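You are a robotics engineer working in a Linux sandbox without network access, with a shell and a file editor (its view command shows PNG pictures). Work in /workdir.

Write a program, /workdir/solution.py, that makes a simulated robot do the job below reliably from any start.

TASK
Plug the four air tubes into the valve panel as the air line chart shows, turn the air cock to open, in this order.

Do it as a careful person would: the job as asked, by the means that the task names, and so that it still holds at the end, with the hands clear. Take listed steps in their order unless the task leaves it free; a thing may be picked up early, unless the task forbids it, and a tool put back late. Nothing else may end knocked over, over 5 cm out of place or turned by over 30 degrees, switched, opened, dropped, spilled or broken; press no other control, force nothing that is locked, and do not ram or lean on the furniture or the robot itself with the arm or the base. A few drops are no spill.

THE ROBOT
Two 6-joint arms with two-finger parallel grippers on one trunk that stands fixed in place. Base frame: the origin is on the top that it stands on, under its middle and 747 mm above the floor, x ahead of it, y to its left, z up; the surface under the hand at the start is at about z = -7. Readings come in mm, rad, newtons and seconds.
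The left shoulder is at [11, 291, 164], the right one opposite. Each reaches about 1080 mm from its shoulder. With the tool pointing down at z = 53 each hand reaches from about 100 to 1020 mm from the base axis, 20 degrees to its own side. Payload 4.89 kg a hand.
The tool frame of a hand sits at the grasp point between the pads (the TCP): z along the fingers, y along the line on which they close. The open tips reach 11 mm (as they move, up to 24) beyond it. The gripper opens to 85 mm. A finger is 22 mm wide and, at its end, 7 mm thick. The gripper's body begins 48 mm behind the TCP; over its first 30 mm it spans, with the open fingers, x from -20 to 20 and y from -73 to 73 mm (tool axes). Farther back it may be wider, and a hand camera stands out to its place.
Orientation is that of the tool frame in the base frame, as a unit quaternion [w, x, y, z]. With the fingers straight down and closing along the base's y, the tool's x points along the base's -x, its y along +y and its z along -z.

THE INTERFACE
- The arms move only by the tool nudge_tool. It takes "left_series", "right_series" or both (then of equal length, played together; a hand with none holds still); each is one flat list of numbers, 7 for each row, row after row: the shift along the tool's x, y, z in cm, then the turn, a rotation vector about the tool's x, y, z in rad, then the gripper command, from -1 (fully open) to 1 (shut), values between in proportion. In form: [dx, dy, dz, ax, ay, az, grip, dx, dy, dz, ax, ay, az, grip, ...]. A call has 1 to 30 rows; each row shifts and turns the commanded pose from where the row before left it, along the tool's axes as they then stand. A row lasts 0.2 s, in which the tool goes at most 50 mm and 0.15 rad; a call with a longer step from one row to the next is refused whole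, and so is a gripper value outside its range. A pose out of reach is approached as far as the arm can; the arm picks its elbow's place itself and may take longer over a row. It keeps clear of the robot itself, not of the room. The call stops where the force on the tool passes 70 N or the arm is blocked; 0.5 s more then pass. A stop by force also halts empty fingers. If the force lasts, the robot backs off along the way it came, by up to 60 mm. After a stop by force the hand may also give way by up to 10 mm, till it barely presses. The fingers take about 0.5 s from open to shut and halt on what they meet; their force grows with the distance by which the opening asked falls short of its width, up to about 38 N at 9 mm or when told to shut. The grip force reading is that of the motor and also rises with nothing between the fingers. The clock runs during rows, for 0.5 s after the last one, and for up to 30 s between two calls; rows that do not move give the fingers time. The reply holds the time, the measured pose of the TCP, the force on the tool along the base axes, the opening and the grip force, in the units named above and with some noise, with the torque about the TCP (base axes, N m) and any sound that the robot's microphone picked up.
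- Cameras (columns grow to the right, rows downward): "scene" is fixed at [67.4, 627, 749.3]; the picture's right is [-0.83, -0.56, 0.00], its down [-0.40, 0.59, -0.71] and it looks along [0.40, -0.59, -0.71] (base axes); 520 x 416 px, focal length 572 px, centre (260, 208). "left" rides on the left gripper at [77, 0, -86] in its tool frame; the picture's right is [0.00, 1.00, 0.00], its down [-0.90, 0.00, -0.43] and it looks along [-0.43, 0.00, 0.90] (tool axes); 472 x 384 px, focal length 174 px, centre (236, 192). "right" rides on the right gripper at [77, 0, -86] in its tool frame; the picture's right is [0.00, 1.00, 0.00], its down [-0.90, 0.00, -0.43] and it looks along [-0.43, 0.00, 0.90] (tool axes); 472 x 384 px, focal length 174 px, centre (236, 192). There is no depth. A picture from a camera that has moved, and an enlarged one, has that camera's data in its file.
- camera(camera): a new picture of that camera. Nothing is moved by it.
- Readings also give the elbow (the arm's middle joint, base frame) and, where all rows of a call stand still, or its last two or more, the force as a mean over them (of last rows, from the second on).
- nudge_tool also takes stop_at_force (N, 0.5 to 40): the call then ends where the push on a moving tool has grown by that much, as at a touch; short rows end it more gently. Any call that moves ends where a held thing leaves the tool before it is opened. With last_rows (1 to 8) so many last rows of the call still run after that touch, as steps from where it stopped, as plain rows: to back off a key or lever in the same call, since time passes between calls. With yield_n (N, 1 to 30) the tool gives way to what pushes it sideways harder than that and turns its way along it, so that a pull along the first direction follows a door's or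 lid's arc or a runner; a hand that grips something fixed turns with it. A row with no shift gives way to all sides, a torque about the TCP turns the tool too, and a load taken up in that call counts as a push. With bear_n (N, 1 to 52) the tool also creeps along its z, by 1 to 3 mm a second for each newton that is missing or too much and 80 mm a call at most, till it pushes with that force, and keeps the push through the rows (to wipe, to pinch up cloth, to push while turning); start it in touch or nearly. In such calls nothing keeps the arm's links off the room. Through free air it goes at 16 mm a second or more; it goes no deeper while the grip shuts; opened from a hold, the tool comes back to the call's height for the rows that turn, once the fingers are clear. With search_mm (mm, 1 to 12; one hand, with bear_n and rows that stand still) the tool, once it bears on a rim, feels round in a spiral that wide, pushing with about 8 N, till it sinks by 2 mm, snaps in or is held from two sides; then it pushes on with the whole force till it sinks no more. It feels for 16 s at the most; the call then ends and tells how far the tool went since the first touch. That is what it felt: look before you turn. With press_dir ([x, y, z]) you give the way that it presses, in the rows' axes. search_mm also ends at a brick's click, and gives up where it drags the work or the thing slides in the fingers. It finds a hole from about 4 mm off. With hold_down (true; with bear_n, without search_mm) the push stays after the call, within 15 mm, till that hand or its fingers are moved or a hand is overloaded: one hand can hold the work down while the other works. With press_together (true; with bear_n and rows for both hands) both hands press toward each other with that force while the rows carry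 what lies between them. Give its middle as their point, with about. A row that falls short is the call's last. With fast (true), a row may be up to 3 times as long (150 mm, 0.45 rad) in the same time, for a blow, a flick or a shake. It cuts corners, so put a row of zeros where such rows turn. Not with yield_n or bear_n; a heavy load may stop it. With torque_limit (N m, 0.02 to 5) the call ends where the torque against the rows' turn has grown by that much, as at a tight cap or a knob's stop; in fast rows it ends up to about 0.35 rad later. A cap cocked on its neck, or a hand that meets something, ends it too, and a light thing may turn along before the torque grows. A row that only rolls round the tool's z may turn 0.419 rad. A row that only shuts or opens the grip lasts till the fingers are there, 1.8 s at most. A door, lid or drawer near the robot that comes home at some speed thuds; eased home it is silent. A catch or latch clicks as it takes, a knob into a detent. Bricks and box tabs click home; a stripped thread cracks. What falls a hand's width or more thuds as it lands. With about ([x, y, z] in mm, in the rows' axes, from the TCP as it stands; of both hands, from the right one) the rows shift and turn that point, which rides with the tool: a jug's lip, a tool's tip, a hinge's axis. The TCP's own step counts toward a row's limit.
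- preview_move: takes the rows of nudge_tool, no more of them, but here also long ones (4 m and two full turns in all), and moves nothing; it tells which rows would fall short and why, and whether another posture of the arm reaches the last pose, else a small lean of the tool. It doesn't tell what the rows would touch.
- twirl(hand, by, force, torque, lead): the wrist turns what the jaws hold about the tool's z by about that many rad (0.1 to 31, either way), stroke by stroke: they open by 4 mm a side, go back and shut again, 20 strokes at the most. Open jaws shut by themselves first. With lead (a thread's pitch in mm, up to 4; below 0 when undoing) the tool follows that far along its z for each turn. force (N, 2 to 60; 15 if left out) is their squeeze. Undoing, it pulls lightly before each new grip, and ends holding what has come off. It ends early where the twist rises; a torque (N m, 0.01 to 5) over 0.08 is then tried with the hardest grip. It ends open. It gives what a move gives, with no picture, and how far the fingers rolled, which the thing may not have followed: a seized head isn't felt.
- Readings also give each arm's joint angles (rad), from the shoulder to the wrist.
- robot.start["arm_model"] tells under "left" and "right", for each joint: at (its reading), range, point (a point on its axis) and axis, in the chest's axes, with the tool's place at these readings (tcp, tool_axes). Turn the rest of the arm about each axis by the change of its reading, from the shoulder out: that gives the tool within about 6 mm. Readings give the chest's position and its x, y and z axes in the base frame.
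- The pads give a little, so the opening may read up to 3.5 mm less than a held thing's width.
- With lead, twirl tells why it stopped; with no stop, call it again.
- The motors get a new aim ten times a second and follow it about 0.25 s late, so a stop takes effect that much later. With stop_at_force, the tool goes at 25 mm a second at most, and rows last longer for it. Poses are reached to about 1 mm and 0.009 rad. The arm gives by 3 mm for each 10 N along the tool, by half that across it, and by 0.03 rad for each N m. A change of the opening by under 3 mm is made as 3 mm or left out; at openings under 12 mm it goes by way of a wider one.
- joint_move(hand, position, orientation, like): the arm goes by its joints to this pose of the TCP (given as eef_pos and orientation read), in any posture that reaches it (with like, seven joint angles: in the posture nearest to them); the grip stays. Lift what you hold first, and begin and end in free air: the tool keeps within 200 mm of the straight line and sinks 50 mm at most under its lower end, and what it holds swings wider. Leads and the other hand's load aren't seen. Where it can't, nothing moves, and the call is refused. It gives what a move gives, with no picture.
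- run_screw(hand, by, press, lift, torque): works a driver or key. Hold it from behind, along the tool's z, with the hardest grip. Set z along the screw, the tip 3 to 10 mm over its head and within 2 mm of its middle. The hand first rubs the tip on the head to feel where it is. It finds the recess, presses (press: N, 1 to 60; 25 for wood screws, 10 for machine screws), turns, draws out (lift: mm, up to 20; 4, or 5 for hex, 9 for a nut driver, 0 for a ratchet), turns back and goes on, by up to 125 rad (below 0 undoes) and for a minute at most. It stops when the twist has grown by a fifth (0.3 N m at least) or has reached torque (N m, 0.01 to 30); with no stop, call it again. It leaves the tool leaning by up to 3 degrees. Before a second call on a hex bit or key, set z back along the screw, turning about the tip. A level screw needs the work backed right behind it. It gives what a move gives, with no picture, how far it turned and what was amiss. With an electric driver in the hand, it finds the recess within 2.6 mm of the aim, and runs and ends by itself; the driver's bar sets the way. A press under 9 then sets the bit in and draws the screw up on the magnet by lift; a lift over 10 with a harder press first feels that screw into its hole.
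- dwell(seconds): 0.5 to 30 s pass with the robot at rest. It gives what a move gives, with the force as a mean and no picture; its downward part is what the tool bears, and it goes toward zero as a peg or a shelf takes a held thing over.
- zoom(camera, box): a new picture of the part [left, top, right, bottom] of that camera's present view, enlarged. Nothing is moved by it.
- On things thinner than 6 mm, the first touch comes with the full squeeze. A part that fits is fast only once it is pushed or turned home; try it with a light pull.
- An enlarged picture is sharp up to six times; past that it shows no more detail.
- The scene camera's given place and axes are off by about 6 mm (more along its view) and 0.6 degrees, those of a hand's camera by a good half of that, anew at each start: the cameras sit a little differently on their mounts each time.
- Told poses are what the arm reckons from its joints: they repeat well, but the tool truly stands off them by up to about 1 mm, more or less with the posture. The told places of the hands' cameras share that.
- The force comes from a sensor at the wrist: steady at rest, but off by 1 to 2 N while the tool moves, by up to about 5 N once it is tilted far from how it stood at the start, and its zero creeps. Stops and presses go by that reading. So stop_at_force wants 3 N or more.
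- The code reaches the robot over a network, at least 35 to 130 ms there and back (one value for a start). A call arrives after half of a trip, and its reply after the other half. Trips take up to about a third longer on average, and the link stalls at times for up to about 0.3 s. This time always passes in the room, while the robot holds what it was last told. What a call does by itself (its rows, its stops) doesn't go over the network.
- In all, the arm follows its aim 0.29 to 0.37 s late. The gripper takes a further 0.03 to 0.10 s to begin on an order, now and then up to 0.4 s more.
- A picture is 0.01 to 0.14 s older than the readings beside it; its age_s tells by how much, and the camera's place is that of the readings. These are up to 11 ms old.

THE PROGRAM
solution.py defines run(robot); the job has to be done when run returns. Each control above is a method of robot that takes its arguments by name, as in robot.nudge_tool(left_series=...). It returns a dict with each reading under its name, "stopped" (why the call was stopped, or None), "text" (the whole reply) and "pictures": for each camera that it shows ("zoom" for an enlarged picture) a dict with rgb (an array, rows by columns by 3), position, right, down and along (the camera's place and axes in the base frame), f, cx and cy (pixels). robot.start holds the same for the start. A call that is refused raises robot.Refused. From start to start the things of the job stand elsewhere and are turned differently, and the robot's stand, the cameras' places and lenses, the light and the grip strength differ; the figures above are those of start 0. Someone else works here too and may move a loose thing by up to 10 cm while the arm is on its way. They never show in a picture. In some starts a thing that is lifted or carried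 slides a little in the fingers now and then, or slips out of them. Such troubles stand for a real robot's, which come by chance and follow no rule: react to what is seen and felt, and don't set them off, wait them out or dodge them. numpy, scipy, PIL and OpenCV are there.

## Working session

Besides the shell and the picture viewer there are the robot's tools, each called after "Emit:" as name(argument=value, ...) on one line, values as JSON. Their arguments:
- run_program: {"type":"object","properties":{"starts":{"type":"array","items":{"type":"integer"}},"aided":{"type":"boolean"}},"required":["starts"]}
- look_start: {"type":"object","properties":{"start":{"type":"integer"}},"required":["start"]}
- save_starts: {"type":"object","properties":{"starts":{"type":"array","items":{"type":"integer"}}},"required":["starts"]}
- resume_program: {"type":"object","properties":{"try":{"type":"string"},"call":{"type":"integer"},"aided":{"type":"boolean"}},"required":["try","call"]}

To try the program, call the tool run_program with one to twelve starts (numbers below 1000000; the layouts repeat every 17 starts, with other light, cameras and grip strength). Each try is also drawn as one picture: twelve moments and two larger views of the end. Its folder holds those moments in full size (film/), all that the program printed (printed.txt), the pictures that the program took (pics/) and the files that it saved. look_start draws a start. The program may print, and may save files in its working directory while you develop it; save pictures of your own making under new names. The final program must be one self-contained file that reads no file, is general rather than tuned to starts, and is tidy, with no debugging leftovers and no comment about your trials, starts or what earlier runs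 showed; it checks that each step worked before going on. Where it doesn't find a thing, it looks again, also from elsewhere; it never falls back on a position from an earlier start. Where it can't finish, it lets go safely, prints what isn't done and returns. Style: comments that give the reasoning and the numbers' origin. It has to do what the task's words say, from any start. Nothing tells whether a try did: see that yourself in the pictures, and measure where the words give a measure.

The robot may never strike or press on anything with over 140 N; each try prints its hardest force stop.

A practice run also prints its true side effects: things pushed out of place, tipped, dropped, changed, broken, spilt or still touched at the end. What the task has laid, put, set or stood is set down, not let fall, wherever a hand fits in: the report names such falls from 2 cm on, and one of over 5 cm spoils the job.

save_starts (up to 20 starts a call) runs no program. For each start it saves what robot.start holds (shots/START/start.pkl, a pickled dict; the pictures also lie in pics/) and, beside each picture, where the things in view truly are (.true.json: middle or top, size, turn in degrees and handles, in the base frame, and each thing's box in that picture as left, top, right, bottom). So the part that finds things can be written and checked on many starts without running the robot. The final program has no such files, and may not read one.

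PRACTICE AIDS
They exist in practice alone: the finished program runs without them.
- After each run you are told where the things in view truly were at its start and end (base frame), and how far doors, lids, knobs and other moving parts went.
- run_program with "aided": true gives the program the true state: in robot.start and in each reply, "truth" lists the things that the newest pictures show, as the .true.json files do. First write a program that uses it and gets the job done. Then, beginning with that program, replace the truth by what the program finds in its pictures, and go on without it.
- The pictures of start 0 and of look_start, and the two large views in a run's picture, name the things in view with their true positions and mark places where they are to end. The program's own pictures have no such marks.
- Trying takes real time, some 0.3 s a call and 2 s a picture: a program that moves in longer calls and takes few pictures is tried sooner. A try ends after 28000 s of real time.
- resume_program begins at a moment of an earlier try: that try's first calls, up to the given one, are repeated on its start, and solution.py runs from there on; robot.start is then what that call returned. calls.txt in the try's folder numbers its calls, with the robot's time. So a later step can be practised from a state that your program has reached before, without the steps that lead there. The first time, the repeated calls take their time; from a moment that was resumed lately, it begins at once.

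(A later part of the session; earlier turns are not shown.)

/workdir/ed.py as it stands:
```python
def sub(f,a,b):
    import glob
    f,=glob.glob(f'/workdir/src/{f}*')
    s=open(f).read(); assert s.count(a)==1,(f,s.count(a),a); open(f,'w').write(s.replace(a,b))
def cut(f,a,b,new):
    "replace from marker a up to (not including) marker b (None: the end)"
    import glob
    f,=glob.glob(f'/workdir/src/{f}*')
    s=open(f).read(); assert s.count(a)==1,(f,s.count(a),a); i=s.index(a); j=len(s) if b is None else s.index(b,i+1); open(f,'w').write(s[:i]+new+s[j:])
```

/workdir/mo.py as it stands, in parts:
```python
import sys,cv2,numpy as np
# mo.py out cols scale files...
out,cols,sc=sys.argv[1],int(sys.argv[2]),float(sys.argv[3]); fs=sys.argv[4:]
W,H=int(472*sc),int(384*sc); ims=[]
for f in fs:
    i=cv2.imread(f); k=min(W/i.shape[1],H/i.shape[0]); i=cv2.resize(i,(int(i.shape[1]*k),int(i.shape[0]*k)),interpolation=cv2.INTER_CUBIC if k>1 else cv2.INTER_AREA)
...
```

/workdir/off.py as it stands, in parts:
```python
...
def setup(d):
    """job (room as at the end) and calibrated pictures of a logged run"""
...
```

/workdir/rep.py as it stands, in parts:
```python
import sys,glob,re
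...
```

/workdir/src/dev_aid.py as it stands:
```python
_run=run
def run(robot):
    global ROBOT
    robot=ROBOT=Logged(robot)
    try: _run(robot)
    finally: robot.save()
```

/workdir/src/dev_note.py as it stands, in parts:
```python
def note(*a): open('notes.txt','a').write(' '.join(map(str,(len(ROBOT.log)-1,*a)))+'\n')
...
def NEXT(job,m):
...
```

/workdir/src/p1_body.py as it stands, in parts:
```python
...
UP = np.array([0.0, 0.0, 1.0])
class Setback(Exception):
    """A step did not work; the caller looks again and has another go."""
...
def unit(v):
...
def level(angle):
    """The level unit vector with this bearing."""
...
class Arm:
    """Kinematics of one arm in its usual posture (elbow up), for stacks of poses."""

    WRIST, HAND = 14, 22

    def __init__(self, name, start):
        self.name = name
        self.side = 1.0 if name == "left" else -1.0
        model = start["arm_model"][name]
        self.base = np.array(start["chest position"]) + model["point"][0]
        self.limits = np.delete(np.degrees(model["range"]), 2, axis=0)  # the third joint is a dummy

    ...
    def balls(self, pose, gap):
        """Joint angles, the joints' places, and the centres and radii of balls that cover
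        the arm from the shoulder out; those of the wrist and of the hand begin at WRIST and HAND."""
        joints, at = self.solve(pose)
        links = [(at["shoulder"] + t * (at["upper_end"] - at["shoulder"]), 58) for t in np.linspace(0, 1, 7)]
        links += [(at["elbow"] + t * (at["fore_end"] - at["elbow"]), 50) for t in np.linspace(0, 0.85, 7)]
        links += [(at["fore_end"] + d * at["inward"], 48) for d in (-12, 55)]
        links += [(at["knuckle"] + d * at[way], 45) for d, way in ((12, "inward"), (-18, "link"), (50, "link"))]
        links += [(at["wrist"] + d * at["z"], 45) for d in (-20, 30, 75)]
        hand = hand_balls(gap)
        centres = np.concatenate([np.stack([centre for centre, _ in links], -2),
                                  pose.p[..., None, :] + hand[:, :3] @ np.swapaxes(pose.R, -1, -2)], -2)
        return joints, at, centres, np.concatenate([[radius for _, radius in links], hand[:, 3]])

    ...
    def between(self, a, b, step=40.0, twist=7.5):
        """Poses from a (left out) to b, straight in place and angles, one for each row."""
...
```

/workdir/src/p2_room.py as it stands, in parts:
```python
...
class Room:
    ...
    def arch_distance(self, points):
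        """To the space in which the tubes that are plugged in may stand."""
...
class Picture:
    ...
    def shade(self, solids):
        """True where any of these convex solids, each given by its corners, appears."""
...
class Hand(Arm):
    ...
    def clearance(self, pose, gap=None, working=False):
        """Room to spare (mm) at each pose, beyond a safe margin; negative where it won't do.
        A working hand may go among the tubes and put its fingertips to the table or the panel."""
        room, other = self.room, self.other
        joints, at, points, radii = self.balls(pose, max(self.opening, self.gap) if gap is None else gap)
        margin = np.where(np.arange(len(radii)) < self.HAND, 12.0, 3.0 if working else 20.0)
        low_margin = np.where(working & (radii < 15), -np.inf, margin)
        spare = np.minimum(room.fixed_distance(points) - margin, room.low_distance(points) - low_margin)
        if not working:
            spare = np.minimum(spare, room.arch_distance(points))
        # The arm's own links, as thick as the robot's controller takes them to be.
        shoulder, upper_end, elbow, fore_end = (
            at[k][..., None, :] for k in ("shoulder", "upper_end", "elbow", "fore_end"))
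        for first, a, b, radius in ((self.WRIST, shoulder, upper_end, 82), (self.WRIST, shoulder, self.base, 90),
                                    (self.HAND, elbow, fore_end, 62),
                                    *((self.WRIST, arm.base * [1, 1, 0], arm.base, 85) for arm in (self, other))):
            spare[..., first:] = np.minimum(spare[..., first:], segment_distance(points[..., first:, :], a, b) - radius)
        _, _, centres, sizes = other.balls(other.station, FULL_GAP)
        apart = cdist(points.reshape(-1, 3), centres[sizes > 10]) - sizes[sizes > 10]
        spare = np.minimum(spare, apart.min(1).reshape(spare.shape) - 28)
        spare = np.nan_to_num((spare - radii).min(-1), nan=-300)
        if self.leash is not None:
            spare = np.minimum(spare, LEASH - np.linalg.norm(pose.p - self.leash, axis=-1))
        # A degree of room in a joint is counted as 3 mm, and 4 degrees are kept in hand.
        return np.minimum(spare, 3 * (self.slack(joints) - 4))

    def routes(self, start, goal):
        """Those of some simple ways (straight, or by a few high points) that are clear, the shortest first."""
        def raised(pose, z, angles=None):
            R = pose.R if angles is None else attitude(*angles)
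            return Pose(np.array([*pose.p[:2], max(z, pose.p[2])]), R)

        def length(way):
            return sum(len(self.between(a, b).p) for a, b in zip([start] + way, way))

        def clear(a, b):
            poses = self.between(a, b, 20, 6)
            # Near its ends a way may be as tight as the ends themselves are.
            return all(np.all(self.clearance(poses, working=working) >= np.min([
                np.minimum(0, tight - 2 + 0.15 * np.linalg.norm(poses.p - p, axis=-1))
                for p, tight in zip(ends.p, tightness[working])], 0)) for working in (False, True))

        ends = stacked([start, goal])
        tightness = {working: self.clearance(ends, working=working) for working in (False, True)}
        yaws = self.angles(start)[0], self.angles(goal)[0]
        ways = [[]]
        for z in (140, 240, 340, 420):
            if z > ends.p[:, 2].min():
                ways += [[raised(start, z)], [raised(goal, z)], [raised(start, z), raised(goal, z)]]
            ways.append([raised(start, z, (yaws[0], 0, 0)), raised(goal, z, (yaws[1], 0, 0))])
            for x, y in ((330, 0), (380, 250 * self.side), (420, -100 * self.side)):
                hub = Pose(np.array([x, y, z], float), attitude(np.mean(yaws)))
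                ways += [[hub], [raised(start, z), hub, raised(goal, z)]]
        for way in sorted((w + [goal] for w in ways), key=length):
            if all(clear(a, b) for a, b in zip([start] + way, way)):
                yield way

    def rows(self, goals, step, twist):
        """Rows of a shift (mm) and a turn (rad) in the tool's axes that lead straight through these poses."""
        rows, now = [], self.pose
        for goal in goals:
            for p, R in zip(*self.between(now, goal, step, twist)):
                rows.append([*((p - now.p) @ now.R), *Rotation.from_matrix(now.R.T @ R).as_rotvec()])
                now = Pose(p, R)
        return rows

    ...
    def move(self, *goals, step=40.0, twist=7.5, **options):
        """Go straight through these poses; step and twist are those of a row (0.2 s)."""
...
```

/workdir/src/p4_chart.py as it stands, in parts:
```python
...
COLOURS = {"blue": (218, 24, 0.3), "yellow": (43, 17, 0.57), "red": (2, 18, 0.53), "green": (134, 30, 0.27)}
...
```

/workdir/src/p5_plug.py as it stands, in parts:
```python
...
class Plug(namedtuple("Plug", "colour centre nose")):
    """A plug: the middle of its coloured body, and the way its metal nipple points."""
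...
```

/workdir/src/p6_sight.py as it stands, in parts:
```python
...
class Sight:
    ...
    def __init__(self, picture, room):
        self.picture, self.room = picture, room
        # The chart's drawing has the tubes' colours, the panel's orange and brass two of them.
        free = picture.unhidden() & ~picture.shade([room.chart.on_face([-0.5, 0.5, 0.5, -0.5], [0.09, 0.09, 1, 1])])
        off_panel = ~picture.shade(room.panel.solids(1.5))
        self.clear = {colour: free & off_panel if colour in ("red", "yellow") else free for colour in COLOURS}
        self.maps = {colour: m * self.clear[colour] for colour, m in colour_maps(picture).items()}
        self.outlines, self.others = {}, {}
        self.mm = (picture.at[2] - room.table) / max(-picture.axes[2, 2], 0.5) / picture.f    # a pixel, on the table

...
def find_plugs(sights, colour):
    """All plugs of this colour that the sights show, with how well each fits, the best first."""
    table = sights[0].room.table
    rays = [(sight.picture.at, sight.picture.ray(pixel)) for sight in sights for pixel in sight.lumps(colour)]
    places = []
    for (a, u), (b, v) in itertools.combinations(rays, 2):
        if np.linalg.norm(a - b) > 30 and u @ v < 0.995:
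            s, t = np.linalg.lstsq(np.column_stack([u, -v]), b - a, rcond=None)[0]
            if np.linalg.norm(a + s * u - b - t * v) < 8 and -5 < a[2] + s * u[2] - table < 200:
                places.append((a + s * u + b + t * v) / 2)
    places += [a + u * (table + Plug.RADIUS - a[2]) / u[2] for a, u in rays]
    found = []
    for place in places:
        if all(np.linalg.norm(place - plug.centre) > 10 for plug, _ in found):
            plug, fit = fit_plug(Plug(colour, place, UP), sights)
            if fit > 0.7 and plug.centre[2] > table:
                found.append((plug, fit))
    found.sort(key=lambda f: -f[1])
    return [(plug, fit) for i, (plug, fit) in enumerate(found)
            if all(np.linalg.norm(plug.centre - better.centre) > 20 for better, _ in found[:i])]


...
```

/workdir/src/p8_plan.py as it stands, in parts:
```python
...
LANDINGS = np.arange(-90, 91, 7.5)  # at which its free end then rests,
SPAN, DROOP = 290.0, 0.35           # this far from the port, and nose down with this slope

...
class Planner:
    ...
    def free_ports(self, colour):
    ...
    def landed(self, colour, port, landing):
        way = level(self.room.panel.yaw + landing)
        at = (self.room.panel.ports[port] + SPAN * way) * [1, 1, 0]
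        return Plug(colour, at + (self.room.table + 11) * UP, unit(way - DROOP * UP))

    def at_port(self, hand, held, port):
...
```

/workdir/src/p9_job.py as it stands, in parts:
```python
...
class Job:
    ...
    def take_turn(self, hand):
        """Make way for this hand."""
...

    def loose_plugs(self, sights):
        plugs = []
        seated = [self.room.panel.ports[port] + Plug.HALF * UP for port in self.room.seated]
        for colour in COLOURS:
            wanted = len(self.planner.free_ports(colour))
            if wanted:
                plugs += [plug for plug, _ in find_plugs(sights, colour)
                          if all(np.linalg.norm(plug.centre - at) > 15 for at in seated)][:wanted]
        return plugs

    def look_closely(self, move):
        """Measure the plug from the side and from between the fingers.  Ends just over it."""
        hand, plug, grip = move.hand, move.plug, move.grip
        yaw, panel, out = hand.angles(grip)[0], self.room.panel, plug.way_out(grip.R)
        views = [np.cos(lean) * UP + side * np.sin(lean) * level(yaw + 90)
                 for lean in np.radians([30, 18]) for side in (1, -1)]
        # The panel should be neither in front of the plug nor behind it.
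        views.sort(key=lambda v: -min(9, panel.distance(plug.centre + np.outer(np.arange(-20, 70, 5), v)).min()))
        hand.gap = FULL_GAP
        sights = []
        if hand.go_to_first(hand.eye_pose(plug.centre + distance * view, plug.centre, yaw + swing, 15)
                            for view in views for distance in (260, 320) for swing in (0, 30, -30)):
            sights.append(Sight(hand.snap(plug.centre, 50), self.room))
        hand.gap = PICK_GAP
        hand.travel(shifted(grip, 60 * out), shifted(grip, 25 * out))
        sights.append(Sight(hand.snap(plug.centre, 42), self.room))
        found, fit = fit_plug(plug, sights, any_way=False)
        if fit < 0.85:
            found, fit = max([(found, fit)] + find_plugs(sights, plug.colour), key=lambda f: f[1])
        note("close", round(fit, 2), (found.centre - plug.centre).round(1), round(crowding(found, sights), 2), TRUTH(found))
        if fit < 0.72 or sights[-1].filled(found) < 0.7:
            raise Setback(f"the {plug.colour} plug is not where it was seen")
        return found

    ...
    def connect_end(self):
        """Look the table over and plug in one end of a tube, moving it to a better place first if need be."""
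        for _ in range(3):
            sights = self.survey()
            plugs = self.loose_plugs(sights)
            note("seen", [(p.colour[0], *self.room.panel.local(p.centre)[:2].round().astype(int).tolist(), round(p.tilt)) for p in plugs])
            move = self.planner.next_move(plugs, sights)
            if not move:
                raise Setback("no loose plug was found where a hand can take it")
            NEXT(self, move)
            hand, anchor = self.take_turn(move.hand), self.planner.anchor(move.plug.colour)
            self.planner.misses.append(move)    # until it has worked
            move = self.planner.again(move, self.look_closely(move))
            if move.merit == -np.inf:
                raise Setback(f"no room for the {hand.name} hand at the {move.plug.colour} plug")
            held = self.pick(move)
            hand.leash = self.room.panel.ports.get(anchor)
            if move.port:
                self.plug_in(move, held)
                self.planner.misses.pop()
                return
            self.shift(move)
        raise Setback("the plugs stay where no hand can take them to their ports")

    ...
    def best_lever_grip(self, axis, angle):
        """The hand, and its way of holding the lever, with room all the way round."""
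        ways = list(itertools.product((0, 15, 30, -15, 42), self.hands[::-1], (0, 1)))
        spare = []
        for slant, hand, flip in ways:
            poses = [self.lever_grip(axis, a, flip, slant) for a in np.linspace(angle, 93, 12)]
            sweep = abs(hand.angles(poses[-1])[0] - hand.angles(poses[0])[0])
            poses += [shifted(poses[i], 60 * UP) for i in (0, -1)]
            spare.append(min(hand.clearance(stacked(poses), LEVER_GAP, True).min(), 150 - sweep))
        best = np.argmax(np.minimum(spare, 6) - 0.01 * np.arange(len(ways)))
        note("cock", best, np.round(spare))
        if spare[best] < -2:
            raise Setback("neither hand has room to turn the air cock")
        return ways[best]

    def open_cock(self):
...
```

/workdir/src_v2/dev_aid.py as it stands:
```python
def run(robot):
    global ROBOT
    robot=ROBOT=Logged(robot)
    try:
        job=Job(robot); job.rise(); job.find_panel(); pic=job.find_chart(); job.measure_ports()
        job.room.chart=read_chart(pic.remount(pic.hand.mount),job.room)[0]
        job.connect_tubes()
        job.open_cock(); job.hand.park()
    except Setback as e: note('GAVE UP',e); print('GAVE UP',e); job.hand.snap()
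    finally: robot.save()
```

```bash
cd /workdir && python - <<'E'
from ed import *
sub('p1','WRIST, HAND = 14, 22','ELBOW, WRIST, HAND = 7, 14, 22')
sub('p1','those of the wrist and of the hand begin at WRIST and HAND."""','ELBOW, WRIST and HAND are the first balls of these parts."""')
sub('p2','''            spare = np.minimum(spare, room.arch_distance(points))
''','''            spare[..., self.ELBOW:] = np.minimum(spare, room.arch_distance(points))[..., self.ELBOW:]
''')
sub('p2','''        """Those of some simple ways (straight, or by a few high points) that are clear, the shortest first."""''',
'''        """Those of some simple ways (straight, or by a few high points) that are clear, the shortest
        first.  Ways that may brush the standing tubes come last."""''')
cut('p2','        def clear(a, b):','        ends = stacked','''        def clear(a, b, working):
            poses = self.between(a, b, 20, 6)
            # Near its ends a way may be as tight as the ends themselves are.
            return np.all(self.clearance(poses, working=working) >= np.min([
                np.minimum(8 * working, tight - 2 + 0.15 * np.linalg.norm(poses.p - p, axis=-1))
                for p, tight in zip(ends.p, tightness[working])], 0))

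''')
cut('p2','        for way in sorted((w + [goal]','    def rows','''        brushing = []
        for way in sorted((w + [goal] for w in ways), key=length):
            if all(clear(a, b, True) for a, b in zip([start] + way, way)):
                if all(clear(a, b, False) for a, b in zip([start] + way, way)):
                    yield way
                else:
                    brushing.append(way)
        yield from sorted(brushing, key=lambda way: -len(way))

''')
sub('p6','''        off_panel = ''','''        free &= ~picture.shade(room.panel.ports[port] + list(itertools.product((-8, 8), (-8, 8), (0, 28)))
                               for port in room.seated)
        off_panel = ''')
sub('p6','if fit > 0.7 and','if fit > 0.74 and')
sub('p8','SPAN, DROOP = 290.0, 0.35 ','SPAN, DROOP = 288.0, 0.67 ')
sub('p8','''        way = level(self.room.panel.yaw + landing)
        at = (self.room.panel.ports[port] + SPAN * way) * [1, 1, 0]
        return Plug(colour, at + (self.room.table + 11) * UP, unit(way - DROOP * UP))
''','''        """The free end at rest.  The tube sags toward the panel, so the nose points more ahead."""
        panel = self.room.panel
        at = (panel.ports[port] + SPAN * level(panel.yaw + landing)) * [1, 1, 0]
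        return Plug(colour, at + (self.room.table + 14) * UP, unit(level(panel.yaw + 0.7 * landing) - DROOP * UP))
''')
cut('p9','    def loose_plugs','    def look_closely','''    def loose_plugs(self, sights):
        wanted = {colour: len(self.planner.free_ports(colour)) for colour in COLOURS}
        return [plug for colour, n in wanted.items() if n for plug, _ in find_plugs(sights, colour)[:n]]

''')
sub('p9','''            if not move:
                raise Setback("no loose plug was found where a hand can take it")
            NEXT(self, move)
            hand, anchor = self.take_turn(move.hand), self.planner.anchor(move.plug.colour)
''','''            if not move:
                raise Setback("no loose plug was found where a hand can take it")
            anchor = self.planner.anchor(move.plug.colour)
            if len(self.room.seated) % 2 and not anchor and self.failures < 3:
                raise Setback("the free end of the tube that is begun was not found")
            NEXT(self, move)
            hand = self.take_turn(move.hand)
''')
sub('p9','if fit < 0.85:','if fit < 0.9:')
sub('p9','if fit < 0.72 or','if fit < 0.78 or')
sub('p9','''        best = np.argmax(np.minimum(spare, 6) - 0.01 * np.arange(len(ways)))
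        note("cock", best, np.round(spare))
        if spare[best] < -2:
            raise Setback("neither hand has room to turn the air cock")
        return ways[best]
''','''        order = [i for i in np.argsort(-np.minimum(spare, 6), kind="stable") if spare[i] > 0]
        note("cock", *np.round(spare).astype(int))
        if not order:
            raise Setback("neither hand has room to turn the air cock")
        return ways[order[self.failures % len(order)]]
''')
sub('p9','''with room all the way round."""''','''with room all the way round; after a setback, another."""''')
E
python t_plan.py | grep -v check; ./build.sh src/dev_log.py src/dev_note.py src/dev_aid.py; rm -rf runs/00[3-9]* runs/01[0-2]*
```

```text
 0 yaw    2 bRC   -2 sw -25.0 lay 45.0 None | yR2   -1 sw -25.0 lay 45.0 None | rRD   -2 sw -25.0 lay 45.0 None | gR4   -1 sw -25.0 lay 30.0 None 5.9
 1 yaw  -13 bL1   -1 sw 25.0 lay -30.0 None | yR2   -1 sw -25.0 lay 45.0 None | rL3   -1 sw 25.0 lay -30.0 None | gLB   -3 sw 35.0 lay -30.0 None 5.7
 2 yaw    4 bL1   -2 sw 25.0 lay -30.0 None | yR2   -1 sw -25.0 lay 45.0 None | rL3   -2 sw 25.0 lay -30.0 None | gLB   -2 sw 25.0 lay -45.0 None 5.8
 3 yaw   13 bL1   -1 sw 25.0 lay -30.0 None | yR2   -3 sw -35.0 lay 30.0 None | rL3   -1 sw 25.0 lay -30.0 None | gR4   -2 sw -25.0 lay 30.0 None 5.7
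 4 yaw    8 bL1   -1 sw 35.0 lay -30.0 None | yR2   -2 sw -25.0 lay 45.0 None | rL3   -1 sw 35.0 lay -30.0 None | gR4   -1 sw -35.0 lay 30.0 None 5.4
 5 yaw   -4 bL1   -2 sw 25.0 lay -30.0 None | yR2   -1 sw -25.0 lay 45.0 None | rL3   -2 sw 25.0 lay -30.0 None | gR4   -2 sw -25.0 lay 30.0 None 5.9
 6 yaw    2 bL1   -3 sw 25.0 lay -30.0 None | yR2   -1 sw -25.0 lay 45.0 None | rL3   -1 sw 35.0 lay -30.0 None | gR4   -1 sw -25.0 lay 30.0 None 5.5
 7 yaw    3 bLC   -2 sw 5.0 lay -60.0 None | yR2   -1 sw -25.0 lay 45.0 None | rLD   -2 sw 5.0 lay -60.0 None | gLB   -2 sw 25.0 lay -45.0 None 5.5
 8 yaw    0 bL1   -2 sw 25.0 lay -30.0 None | yR2   -1 sw -25.0 lay 45.0 None | rL3   -2 sw 25.0 lay -30.0 None | gR4   -2 sw -25.0 lay 30.0 None 5.3
 9 yaw   10 bL1   -2 sw 25.0 lay -30.0 None | yR2   -2 sw -25.0 lay 45.0 None | rL3   -2 sw 25.0 lay -30.0 None | gR4   -2 sw -25.0 lay 30.0 None 5.5
10 yaw   12 bL1   -1 sw 25.0 lay -30.0 None | yLA  -10 sw -55.0 lay 0.0 None | rL3   -1 sw 25.0 lay -30.0 None | gR4   -2 sw -35.0 lay 30.0 None 5.7
11 yaw   31 bLC   -2 sw -5.0 lay -60.0 None | yL2   -6 sw 15.0 lay -30.0 None | rL3   -2 sw 25.0 lay -30.0 None | gR4   -3 sw -25.0 lay 30.0 None 5.7
12 yaw   12 bRC   -2 sw -25.0 lay 45.0 None | yR2   -2 sw -25.0 lay 45.0 None | rLD   -2 sw 5.0 lay -60.0 None | gR4   -2 sw -25.0 lay 30.0 None 6.2
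13 yaw    7 bRC   -1 sw -35.0 lay 30.0 None | yR2   -2 sw -25.0 lay 45.0 None | rRD   -1 sw -35.0 lay 30.0 None | gLB   -1 sw 35.0 lay -30.0 None 5.7
14 yaw   -8 bL1   -1 sw 25.0 lay -30.0 None | yR2   -1 sw -25.0 lay 45.0 None | rL3   -1 sw 25.0 lay -30.0 None | gR4   -1 sw -25.0 lay 30.0 None 5.6
15 yaw   11 bLC   -3 sw 5.0 lay -60.0 None | yR2   -4 sw -25.0 lay 45.0 None | rLD   -2 sw 5.0 lay -60.0 None | gLB   -2 sw 25.0 lay -45.0 None 6.0
16 yaw    1 bL1   -1 sw 25.0 lay -30.0 None | yR2   -1 sw -25.0 lay 45.0 None | rLNone  -25 sw None lay None [143. 101. -44.] | gR4   -1 sw -25.0 lay 30.0 None 6.3
```

Emit:
run_program(starts=[10,13,15,7], aided=true)

```text
start 10: the program ran to its end; ended at 554 s after 345 calls; force stops 0; side effects: yellow tube is still touched; picture: runs/021_start10/film.png
truly, at the start (base frame, mm): blue air tube middle [396.0, 68.0, -3.0]; blue air plug middle [325.0, 253.0, -2.0], turned 6.0 degrees; blue air plug middle [415.0, -129.0, -2.0], turned 176.0 degrees; yellow air tube middle [303.0, 132.0, -5.0]; yellow air plug middle [241.0, 323.0, -2.0], turned 18.0 degrees; yellow air plug middle [341.0, -61.0, -2.0], turned 179.0 degrees; red air tube middle [334.0, 216.0, -5.0]; red air plug middle [236.0, 387.0, -2.0], turned -140.0 degrees; red air plug middle [378.0, 23.0, -2.0], turned 4.0 degrees; green air tube middle [432.0, 184.0, -5.0]; green air plug middle [377.0, 376.0, -2.0], turned -157.0 degrees; green air plug middle [441.0, -14.0, -2.0], turned -7.0 degrees; air cock middle [239.0, -163.0, 35.0], turned to 0.0 degrees (shut 0.0, open 90.0); air line chart middle [579.0, 72.0, 120.0], turned -86.0 degrees
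truly, at the end (base frame, mm): blue air tube middle [162.0, 57.0, 146.0]; blue air plug middle [201.0, -10.0, 49.0], turned -93.0 degrees; blue air plug middle [157.0, 147.0, 49.0], turned 27.0 degrees; yellow air tube middle [191.0, 216.0, 132.0]; yellow air plug middle [164.0, 114.0, 49.0], turned 115.0 degrees; yellow air plug middle [142.0, 277.0, 49.0], turned -65.0 degrees; red air tube middle [185.0, -4.0, 148.0]; red air plug middle [171.0, 81.0, 49.0], turned -169.0 degrees; red air plug middle [216.0, -78.0, 49.0], turned 88.0 degrees; green air tube middle [137.0, 144.0, 128.0]; green air plug middle [178.0, 49.0, 49.0], turned -29.0 degrees; green air plug middle [156.0, 209.0, 49.0], turned 161.0 degrees; air cock middle [272.0, -184.0, 35.0], turned to 90.0 degrees (shut 0.0, open 90.0)
truly, parts that move: air cock turns from 0 (shut) to 90 (open) degrees: 0 at the start, 0 to 90 on the way, 90 at the end
real time 807 cpu 46

start 13: the program ran to its end; ended at 426 s after 306 calls; force stops 0; side effects: none; picture: runs/021_start13/film.png
truly, at the start (base frame, mm): blue air tube middle [311.0, 215.0, 0.0]; blue air plug middle [230.0, 399.0, 0.0], turned -157.0 degrees; blue air plug middle [399.0, 34.0, 1.0], turned 25.0 degrees; yellow air tube middle [315.0, 109.0, -2.0]; yellow air plug middle [306.0, 309.0, 0.0], turned -4.0 degrees; yellow air plug middle [349.0, -89.0, 0.0], turned -163.0 degrees; red air tube middle [448.0, 32.0, -2.0]; red air plug middle [430.0, 232.0, 0.0], turned -174.0 degrees; red air plug middle [469.0, -168.0, 0.0], turned 7.0 degrees; green air tube middle [504.0, 128.0, -2.0]; green air plug middle [441.0, 318.0, 0.0], turned -153.0 degrees; green air plug middle [545.0, -67.0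, 0.0], turned 4.0 degrees; air cock middle [269.0, -166.0, 38.0], turned to 0.0 degrees (shut 0.0, open 90.0); air line chart middle [630.0, 207.0, 118.0], turned -82.0 degrees
truly, at the end (base frame, mm): blue air tube middle [210.0, 71.0, 151.0]; blue air plug middle [207.0, 151.0, 52.0], turned 115.0 degrees; blue air plug middle [241.0, -9.0, 52.0], turned 3.0 degrees; yellow air tube middle [189.0, 241.0, 104.0]; yellow air plug middle [212.0, 118.0, 52.0], turned 168.0 degrees; yellow air plug middle [143.0, 391.0, 7.0], turned 36.0 degrees; red air tube middle [217.0, 4.0, 150.0]; red air plug middle [217.0, 84.0, 52.0], turned 123.0 degrees; red air plug middle [251.0, -79.0, 51.0], turned -18.0 degrees; green air tube middle [203.0, 132.0, 152.0]; green air plug middle [210.0, 214.0, 51.0], turned -143.0 degrees; green air plug middle [221.0, 51.0, 52.0], turned 37.0 degrees; air cock middle [269.0, -166.0, 38.0], turned to 0.0 degrees (shut 0.0, open 90.0)
truly, parts that move: air cock turns from 0 (shut) to 90 (open) degrees: 0 at the start, 0 to 0 on the way, 0 at the end
Stopped: no loose plug was found where a hand can take it. Not done: no tube is in port A; the air cock is not open.
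real time 540 cpu 42

start 15: the program ran to its end; ended at 520 s after 337 calls; force stops 0; side effects: none; picture: runs/021_start15/film.png
truly, at the start (base frame, mm): blue air tube middle [235.0, 101.0, -4.0]; blue air plug middle [211.0, 301.0, -2.0], turned 0.0 degrees; blue air plug middle [300.0, -84.0, -2.0], turned -141.0 degrees; yellow air tube middle [352.0, -56.0, -4.0]; yellow air plug middle [336.0, 145.0, -2.0], turned -179.0 degrees; yellow air plug middle [367.0, -256.0, -2.0], turned 1.0 degrees; red air tube middle [340.0, 157.0, -4.0]; red air plug middle [290.0, 352.0, -2.0], turned 13.0 degrees; red air plug middle [388.0, -39.0, -2.0], turned -169.0 degrees; green air tube middle [363.0, 56.0, 2.0]; green air plug middle [327.0, 249.0, -1.0], turned -24.0 degrees; green air plug middle [443.0, -127.0, -1.0], turned -135.0 degrees; air cock middle [237.0, -233.0, 36.0], turned to 0.0 degrees (shut 0.0, open 90.0); air line chart middle [546.0, 73.0, 122.0], turned -78.0 degrees
truly, at the end (base frame, mm): blue air tube middle [161.0, -1.0, 149.0]; blue air plug middle [199.0, -76.0, 50.0], turned -153.0 degrees; blue air plug middle [156.0, 84.0, 51.0], turned 111.0 degrees; yellow air tube middle [151.0, 133.0, 151.0]; yellow air plug middle [141.0, 217.0, 50.0], turned 173.0 degrees; yellow air plug middle [163.0, 50.0, 50.0], turned -14.0 degrees; red air tube middle [192.0, -68.0, 150.0]; red air plug middle [213.0, -146.0, 50.0], turned -159.0 degrees; red air plug middle [170.0, 16.0, 50.0], turned 109.0 degrees; green air tube middle [156.0, 68.0, 150.0]; green air plug middle [155.0, 147.0, 50.0], turned 128.0 degrees; green air plug middle [176.0, -17.0, 50.0], turned -22.0 degrees; air cock middle [270.0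, -255.0, 36.0], turned to 90.0 degrees (shut 0.0, open 90.0)
truly, parts that move: air cock turns from 0 (shut) to 90 (open) degrees: 0 at the start, 0 to 90 on the way, 90 at the end
real time 626 cpu 41

start 7: the program ran to its end; ended at 654 s after 390 calls; force stops 0; side effects: yellow tube is still touched; picture: runs/021_start7/film.png
truly, at the start (base frame, mm): blue air tube middle [297.0, 62.0, 2.0]; blue air plug middle [251.0, 258.0, 5.0], turned 8.0 degrees; blue air plug middle [361.0, -129.0, 5.0], turned -160.0 degrees; yellow air tube middle [360.0, -42.0, 2.0]; yellow air plug middle [304.0, 152.0, 5.0], turned 18.0 degrees; yellow air plug middle [404.0, -238.0, 5.0], turned -169.0 degrees; red air tube middle [390.0, 178.0, 2.0]; red air plug middle [386.0, 380.0, 5.0], turned -179.0 degrees; red air plug middle [397.0, -23.0, 5.0], turned 2.0 degrees; green air tube middle [420.0, 38.0, 2.0]; green air plug middle [400.0, 238.0, 5.0], turned -180.0 degrees; green air plug middle [479.0, -153.0, 5.0], turned 25.0 degrees; air cock middle [206.0, -187.0, 43.0], turned to 0.0 degrees (shut 0.0, open 90.0); air line chart middle [548.0, 91.0, 125.0], turned -87.0 degrees
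truly, at the end (base frame, mm): blue air tube middle [167.0, 60.0, 157.0]; blue air plug middle [168.0, 140.0, 57.0], turned 141.0 degrees; blue air plug middle [189.0, -25.0, 57.0], turned -30.0 degrees; yellow air tube middle [174.0, 195.0, 157.0]; yellow air plug middle [171.0, 275.0, 57.0], turned 124.0 degrees; yellow air plug middle [170.0, 106.0, 57.0], turned -21.0 degrees; red air tube middle [173.0, -10.0, 157.0]; red air plug middle [194.0, -97.0, 57.0], turned 150.0 degrees; red air plug middle [172.0, 72.0, 58.0], turned -49.0 degrees; green air tube middle [174.0, 120.0, 158.0]; green air plug middle [175.0, 204.0, 57.0], turned -150.0 degrees; green air plug middle [174.0, 37.0, 57.0], turned -42.0 degrees; air cock middle [236.0, -214.0, 43.0], turned to 90.0 degrees (shut 0.0, open 90.0)
truly, parts that move: air cock turns from 0 (shut) to 90 (open) degrees: 0 at the start, 0 to 90 on the way, 90 at the end
real time 921 cpu 46
```

```bash
cd /workdir && python rep.py 021; grep -h "landed" runs/021_*/notes.txt | cut -d' ' -f3,5,6,8,12- | cut -c1-130; python mo.py v/a.png 3 1.3 $(for s in 10 7 13; do ls runs/021_start$s/film/* | tail -2; done); ls runs/021_start10/film | tail -3
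```

```text
== runs/021_start7 bRC(-2) bL1(0) yR2(-2) yR2(-2) yRA(-3) rRD(-2) rL3(-1) gLB(-2) gR4(-8) gL4(-13)
    135 hover true-model away 2.5 side -0.2 up -1.1 tilt 9 nose.away 9
    136 push 32 None [8.7, -1.0, -23.1] 23.8 8.6 -2.6 ): it sank and bears again, or is held fro
    137 push 52 None [0.9, -0.1, -0.9] 24.8 9.4 -2.6 ): it sank and bears again, or is held fro
    137 SETBACK the yellow plug did not click into port 2
    261 push 32 None [0.4, -0.8, -3.9] 7.6 0.0 0.7 
    262 push 52 snap [-0.2, 4.7, -8.4] 16.1 1.4 -3.9 : it sank and bears again, or is held from
    313 descent True False 3.9
    317 descent True False 5.3
    321 descent True False 5.6
    324 SETBACK the fingers find no room beside the green plug
    372 angle 8.0
    372 SETBACK the air cock stands at 8 of 90 degrees
    388 angle 89.5
== runs/021_start10 bL1(-1) bLC(0) rL3(-1) rLD(0) gR4(-2) gLB(-2) gRB(-3) yLA(-11) yR2(-2) yR2(-2)
    216 push 32 None [0.5, -0.5, -11.1] 13.6 -0.2 0.5 : it sank and bears again, or is held from
    217 push 52 None [0.5, 0.3, -0.6] 14.0 0.4 0.4 : it sank and bears again, or is held from
    217 SETBACK the green plug did not click into port B
    302 SETBACK the yellow plug is not where it was seen
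    343 angle 89.25
== runs/021_start13 rRD(-1) rL3(0) bRC(-1) bL1(0) gLB(-1) gR4(0) yR2(-2)
    177 close 0.91 [ 1.3 -3.4 -1.3] 0.0 err 2.7 dz -1.4 ang 2
    191 hover true-model away -1.2 side -0.5 up -2.4 tilt 2 nose.away 2
    260 SETBACK no loose plug was found where a hand can take it
    264 SETBACK no loose plug was found where a hand can take it
    272 SETBACK no loose plug was found where a hand can take it
    280 SETBACK no loose plug was found where a hand can take it
    284 SETBACK no loose plug was found where a hand can take it
    292 SETBACK no loose plug was found where a hand can take it
    300 SETBACK no loose plug was found where a hand can take it
    304 SETBACK no loose plug was found where a hand can take it
== runs/021_start15 bLC(-3) bL1(0) gR4(-3) gLB(0) gRB(0) rLD(-2) rL3(0) yR2(-4) yLA(-5)
    159 push 32 None [0.2, 0.1, -11.9] 13.4 0.4 0.2 : it sank and bears again, or is held from
    160 push 52 None [0.3, 0.2, -0.4] 13.8 0.8 0.2 : it sank and bears again, or is held from
    160 SETBACK the green plug did not click into port B
    305 close 0.94 [-1.6 -1.4 -2.1] 0.0 err 2.6 dz 1.5 ang 1
    312 hover true-model away 2.5 side -0.3 up 0.1 tilt 2 nose.away 0
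    335 angle 90.25
blue left C -25.0 45 landed r 287 b -36 (lay -30.0) nose -27 tilt 39 z 9
red left D -25.0 45 landed r 286 b -39 (lay -30.0) nose -25 tilt 36 z 8
green left B 15.0 45 landed r 285 b 58 (lay 30.0) nose 42 tilt 38 z 11
green right B -5.0 45 landed r 286 b 58 (lay None) nose 43 tilt 38 z 14
yellow right 2 -25.0 53 landed r 277 b 31 (lay 0.0) nose -3 tilt 35 z 11
yellow right 2 -25.0 53 landed r 338 b 35 (lay None) nose 34 tilt 24 z 7
red left 3 15.0 45 landed r 285 b 39 (lay 30.0) nose 23 tilt 36 z 17
blue left 1 15.0 45 landed r 278 b 47 (lay 30.0) nose 29 tilt 40 z 19
green right 4 -25.0 45 landed r 281 b -61 (lay -30.0) nose -52 tilt 33 z 15
blue left 1 15.0 45 landed r 288 b -48 (lay -45.0) nose -33 tilt 51 z 12
green left B 15.0 45 landed r 292 b 33 (lay 30.0) nose 19 tilt 39 z 12
green right B 15.0 45 landed r 292 b 33 (lay None) nose 20 tilt 39 z 13
red left 3 15.0 45 landed r 277 b -51 (lay -60.0) nose -25 tilt 39 z 10
yellow left A 5.0 53 landed r 279 b 67 (lay 45.0) nose 55 tilt 44 z 15
blue left 1 15.0 45 landed r 287 b 54 (lay 45.0) nose 38 tilt 37 z 17
yellow right A -5.0 45 landed r 286 b 58 (lay 45.0) nose 52 tilt 37 z 16
red left 3 15.0 45 landed r 294 b 42 (lay 45.0) nose 33 tilt 38 z 14
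green right 4 -25.0 45 landed r 283 b -79 (lay -45.0) nose -64 tilt 45 z 17
green left 4 -25.0 53 landed r 282 b -79 (lay None) nose -64 tilt 45 z 16
09_370s.png
10_459s.png
11_554s.png
```

View /workdir/v/a.png

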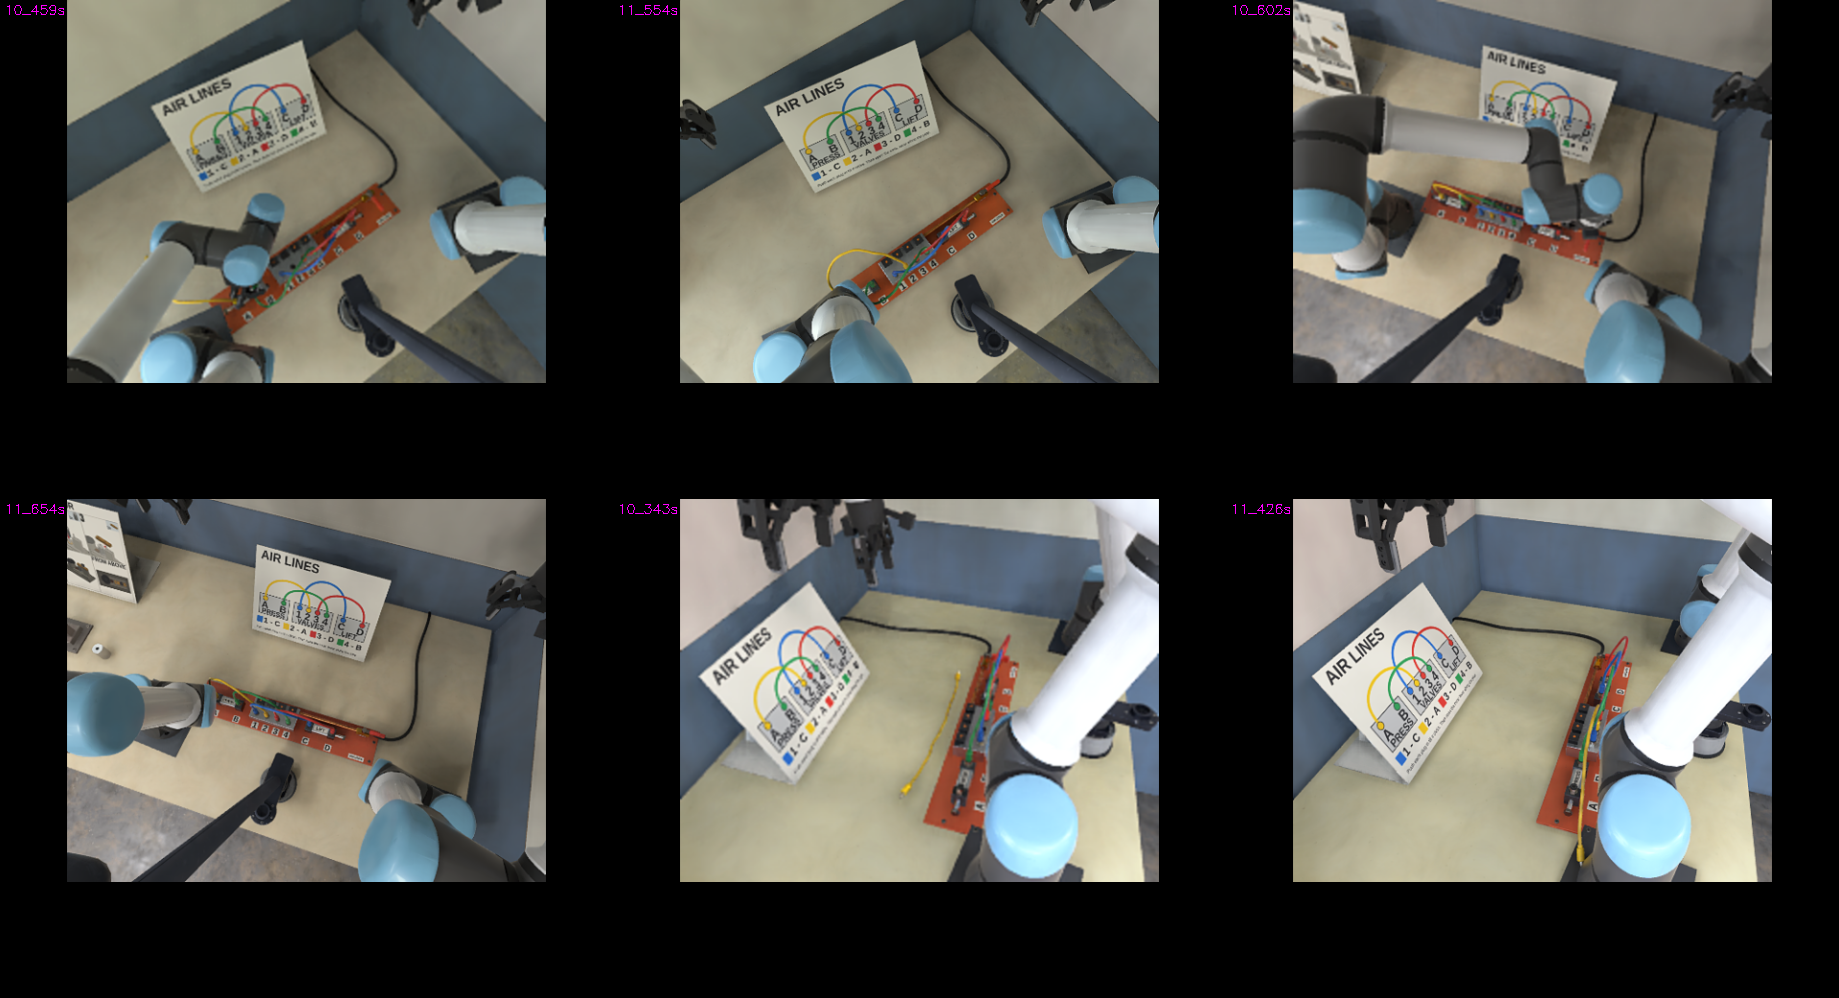

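```bash
cd /workdir && cat > t_x.py <<'E'
from off import *
for d,n in (('021_start10',216),('021_start15',159)):
    log,pics,job=setup(d)
    for i in range(n-1,n+2):
        r=log[i][2]; print(i,r['left_force'],r['left_torque'],r['left_opening'],[(t['centre'],t['tilt']) for t in r['truth'] if t['name']=='green air plug'],job.room.panel.ports['B'].round(1))
    print(r['text'][:60],'...',r['text'][-420:])
print([t for t in r['truth'] if 'tube' in t['name']][0])
log,pics,job=setup('021_start7')
for i in range(364,369): r=log[i][2]; print(i,log[i][0],r.get('stopped'),r.get('heard'),[r.get(h+k) for h in('left','right') for k in('_force','_opening')])
E
python t_x.py; grep -e lever -e turn -e cock runs/021_start{7,10,15}/notes.txt -h | cut -c1-200
```

```text
215 [-1.1, 1.0, 0.1] [0.03, -0.14, 0.15] 12.8 [([178.0, 48.0, 49.0], 1), ([157.0, 211.0, 68.0], 2)] [155.7 209.8  41.9]
216 [-2.2, 2.6, 1.7] [-0.04, -0.22, 0.37] 12.8 [([178.0, 48.0, 49.0], 1), ([156.0, 209.0, 50.0], 4)] [155.7 209.8  41.9]
217 [-1.7, 2.3, 1.7] [-0.05, -0.29, 0.33] 12.8 [([178.0, 48.0, 49.0], 1), ([156.0, 209.0, 50.0], 4)] [155.7 209.8  41.9]
time_s: 350.2
left_eef_pos: [172.4, 217.7, 62.4]
left_orient ... 88, 0.0, 1.415, 1.131, 1.571, -0.049]
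right_elbow: [-61.0, -408.0, 571.0]
left joints allow a turn about the tool's z of: [0.175, -5.934]
the left tool went since the first touch: [0.5, 0.3, -0.6]
chest position: [-0.1, 0.1, 163.9]
chest axes: [[1.0, 0.0, 0.0], [0.0, 1.0, 0.0], [0.0, 0.0, 1.0]]
stopped in row 3 (left hand): it sank and bears again, or is held from two sides; the commanded pose is now the measured one
158 [-0.3, 0.1, -0.6] [-0.06, -0.03, 0.0] 13.2 [([156.0, 148.0, 69.0], 4), ([176.0, -17.0, 50.0], 0)] [154.7 147.7  43.6]
159 [-1.1, -0.3, 1.6] [-0.02, -0.11, 0.1] 13.2 [([156.0, 147.0, 52.0], 3), ([176.0, -17.0, 50.0], 0)] [154.7 147.7  43.6]
160 [-1.5, 0.1, 1.0] [-0.09, -0.16, 0.12] 13.2 [([156.0, 147.0, 52.0], 4), ([176.0, -17.0, 50.0], 0)] [154.7 147.7  43.6]
time_s: 245.4
left_eef_pos: [171.6, 155.8, 63.9]
left_orient ... 321, 0.0, 1.429, 1.107, 1.571, -0.284]
right_elbow: [-67.0, -375.8, 567.1]
left joints allow a turn about the tool's z of: [0.175, -5.76]
the left tool went since the first touch: [0.3, 0.2, -0.4]
chest position: [0.2, -0.2, 163.8]
chest axes: [[1.0, 0.0, 0.0], [0.0, 1.0, 0.0], [0.0, 0.0, 1.0]]
stopped in row 3 (left hand): it sank and bears again, or is held from two sides; the commanded pose is now the measured one
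{'name': 'blue air tube', 'centre': [165.0, 0.0, 150.0], 'corners': [[159.0, 84.0, 98.0], [158.0, 84.0, 77.0], [179.0, -72.0, 144.0], [200.0, -76.0, 70.0]], 'top_z': 207.0}
364 nudge_tool None None [[0.4, 0.4, 0.2], 9.6, [0.9, 1.9, 0.7], 84.7]
365 nudge_tool None None [[0.7, 10.6, 3.9], 10.1, [1.0, 1.9, 1.1], 84.7]
366 nudge_tool None None [[1.0, 10.4, 3.7], 10.1, [1.0, 1.8, 0.6], 84.7]
367 nudge_tool None None [[0.7, 0.0, -0.7], 25.9, [1.2, 1.6, 0.8], 84.7]
368 nudge_tool None None [[0.5, -0.1, -0.7], 25.9, [1.3, 1.8, 0.6], 84.7]
356 cock -34 -117 -47 11 -3 -117 -22 25 20 -117 9 17 -79 -117 -53 -31 13 -117 13 -3
359 cock -33 -117 -49 9 -3 -117 -25 24 18 -117 6 19 -80 -117 -54 -33 13 -117 13 -2
364 lever 9.6 [0.4 0.4 0.2] 0.4140834347423643
365 turn 10.1 [ 0.7 10.6  3.9] [-0.04  0.06 -0.76] None None
366 turn 10.1 [ 1.  10.4  3.7] [-0.02  0.09 -0.7 ] None None
372 SETBACK the air cock stands at 8 of 90 degrees
372 cock -34 -117 -47 11 -3 -117 -22 25 20 -117 9 17 -79 -117 -53 -31 13 -117 13 -3
375 cock -31 -125 -50 8 -3 -125 -25 24 18 -125 6 19 -78 -125 -55 -33 13 -125 13 -2
380 lever 9.6 [1.  0.4 0.6] 0.8061350021896989
381 turn 10.3 [-9.2  1.4  1.7] [-0.31  0.28 -0.81] None None
382 turn 10.3 [-16.3   0.7   3.7] [-0.1  0.2 -1. ] None None
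328 cock 20 -117 8 27 25 -117 25 25 20 -117 20 17 -27 -117 -5 21 13 -117 13 -3
331 cock 22 -117 7 27 25 -117 25 25 20 -117 20 18 -29 -117 -5 21 13 -117 13 -2
335 lever 9.2 [ 0.  -4.2  1.1] 1.2455114832568663
336 turn 9.6 [-4.8 -8.5  2.4] [-0.16 -0.16 -0.53] None None
337 turn 10.0 [-13.2 -11.4   0.1] [-0.11 -0.14 -0.98] None None
318 cock 6 -117 -51 4 25 -117 -29 24 20 -117 1 17 -53 -117 -67 -38 13 -117 13 -3
323 cock 5 -117 -51 4 25 -117 -29 25 20 -117 2 19 -53 -117 -70 -36 13 -117 13 -2
327 lever 9.5 [ 2.9 -9.9  0.5] 1.6522770166905991
328 turn 10.4 [-11.1 -10.3   4.6] [-0.18  0.09 -0.64] None None
329 turn 10.4 [-19.2 -18.3   6.1] [-0.4   0.28 -0.93] None None
```

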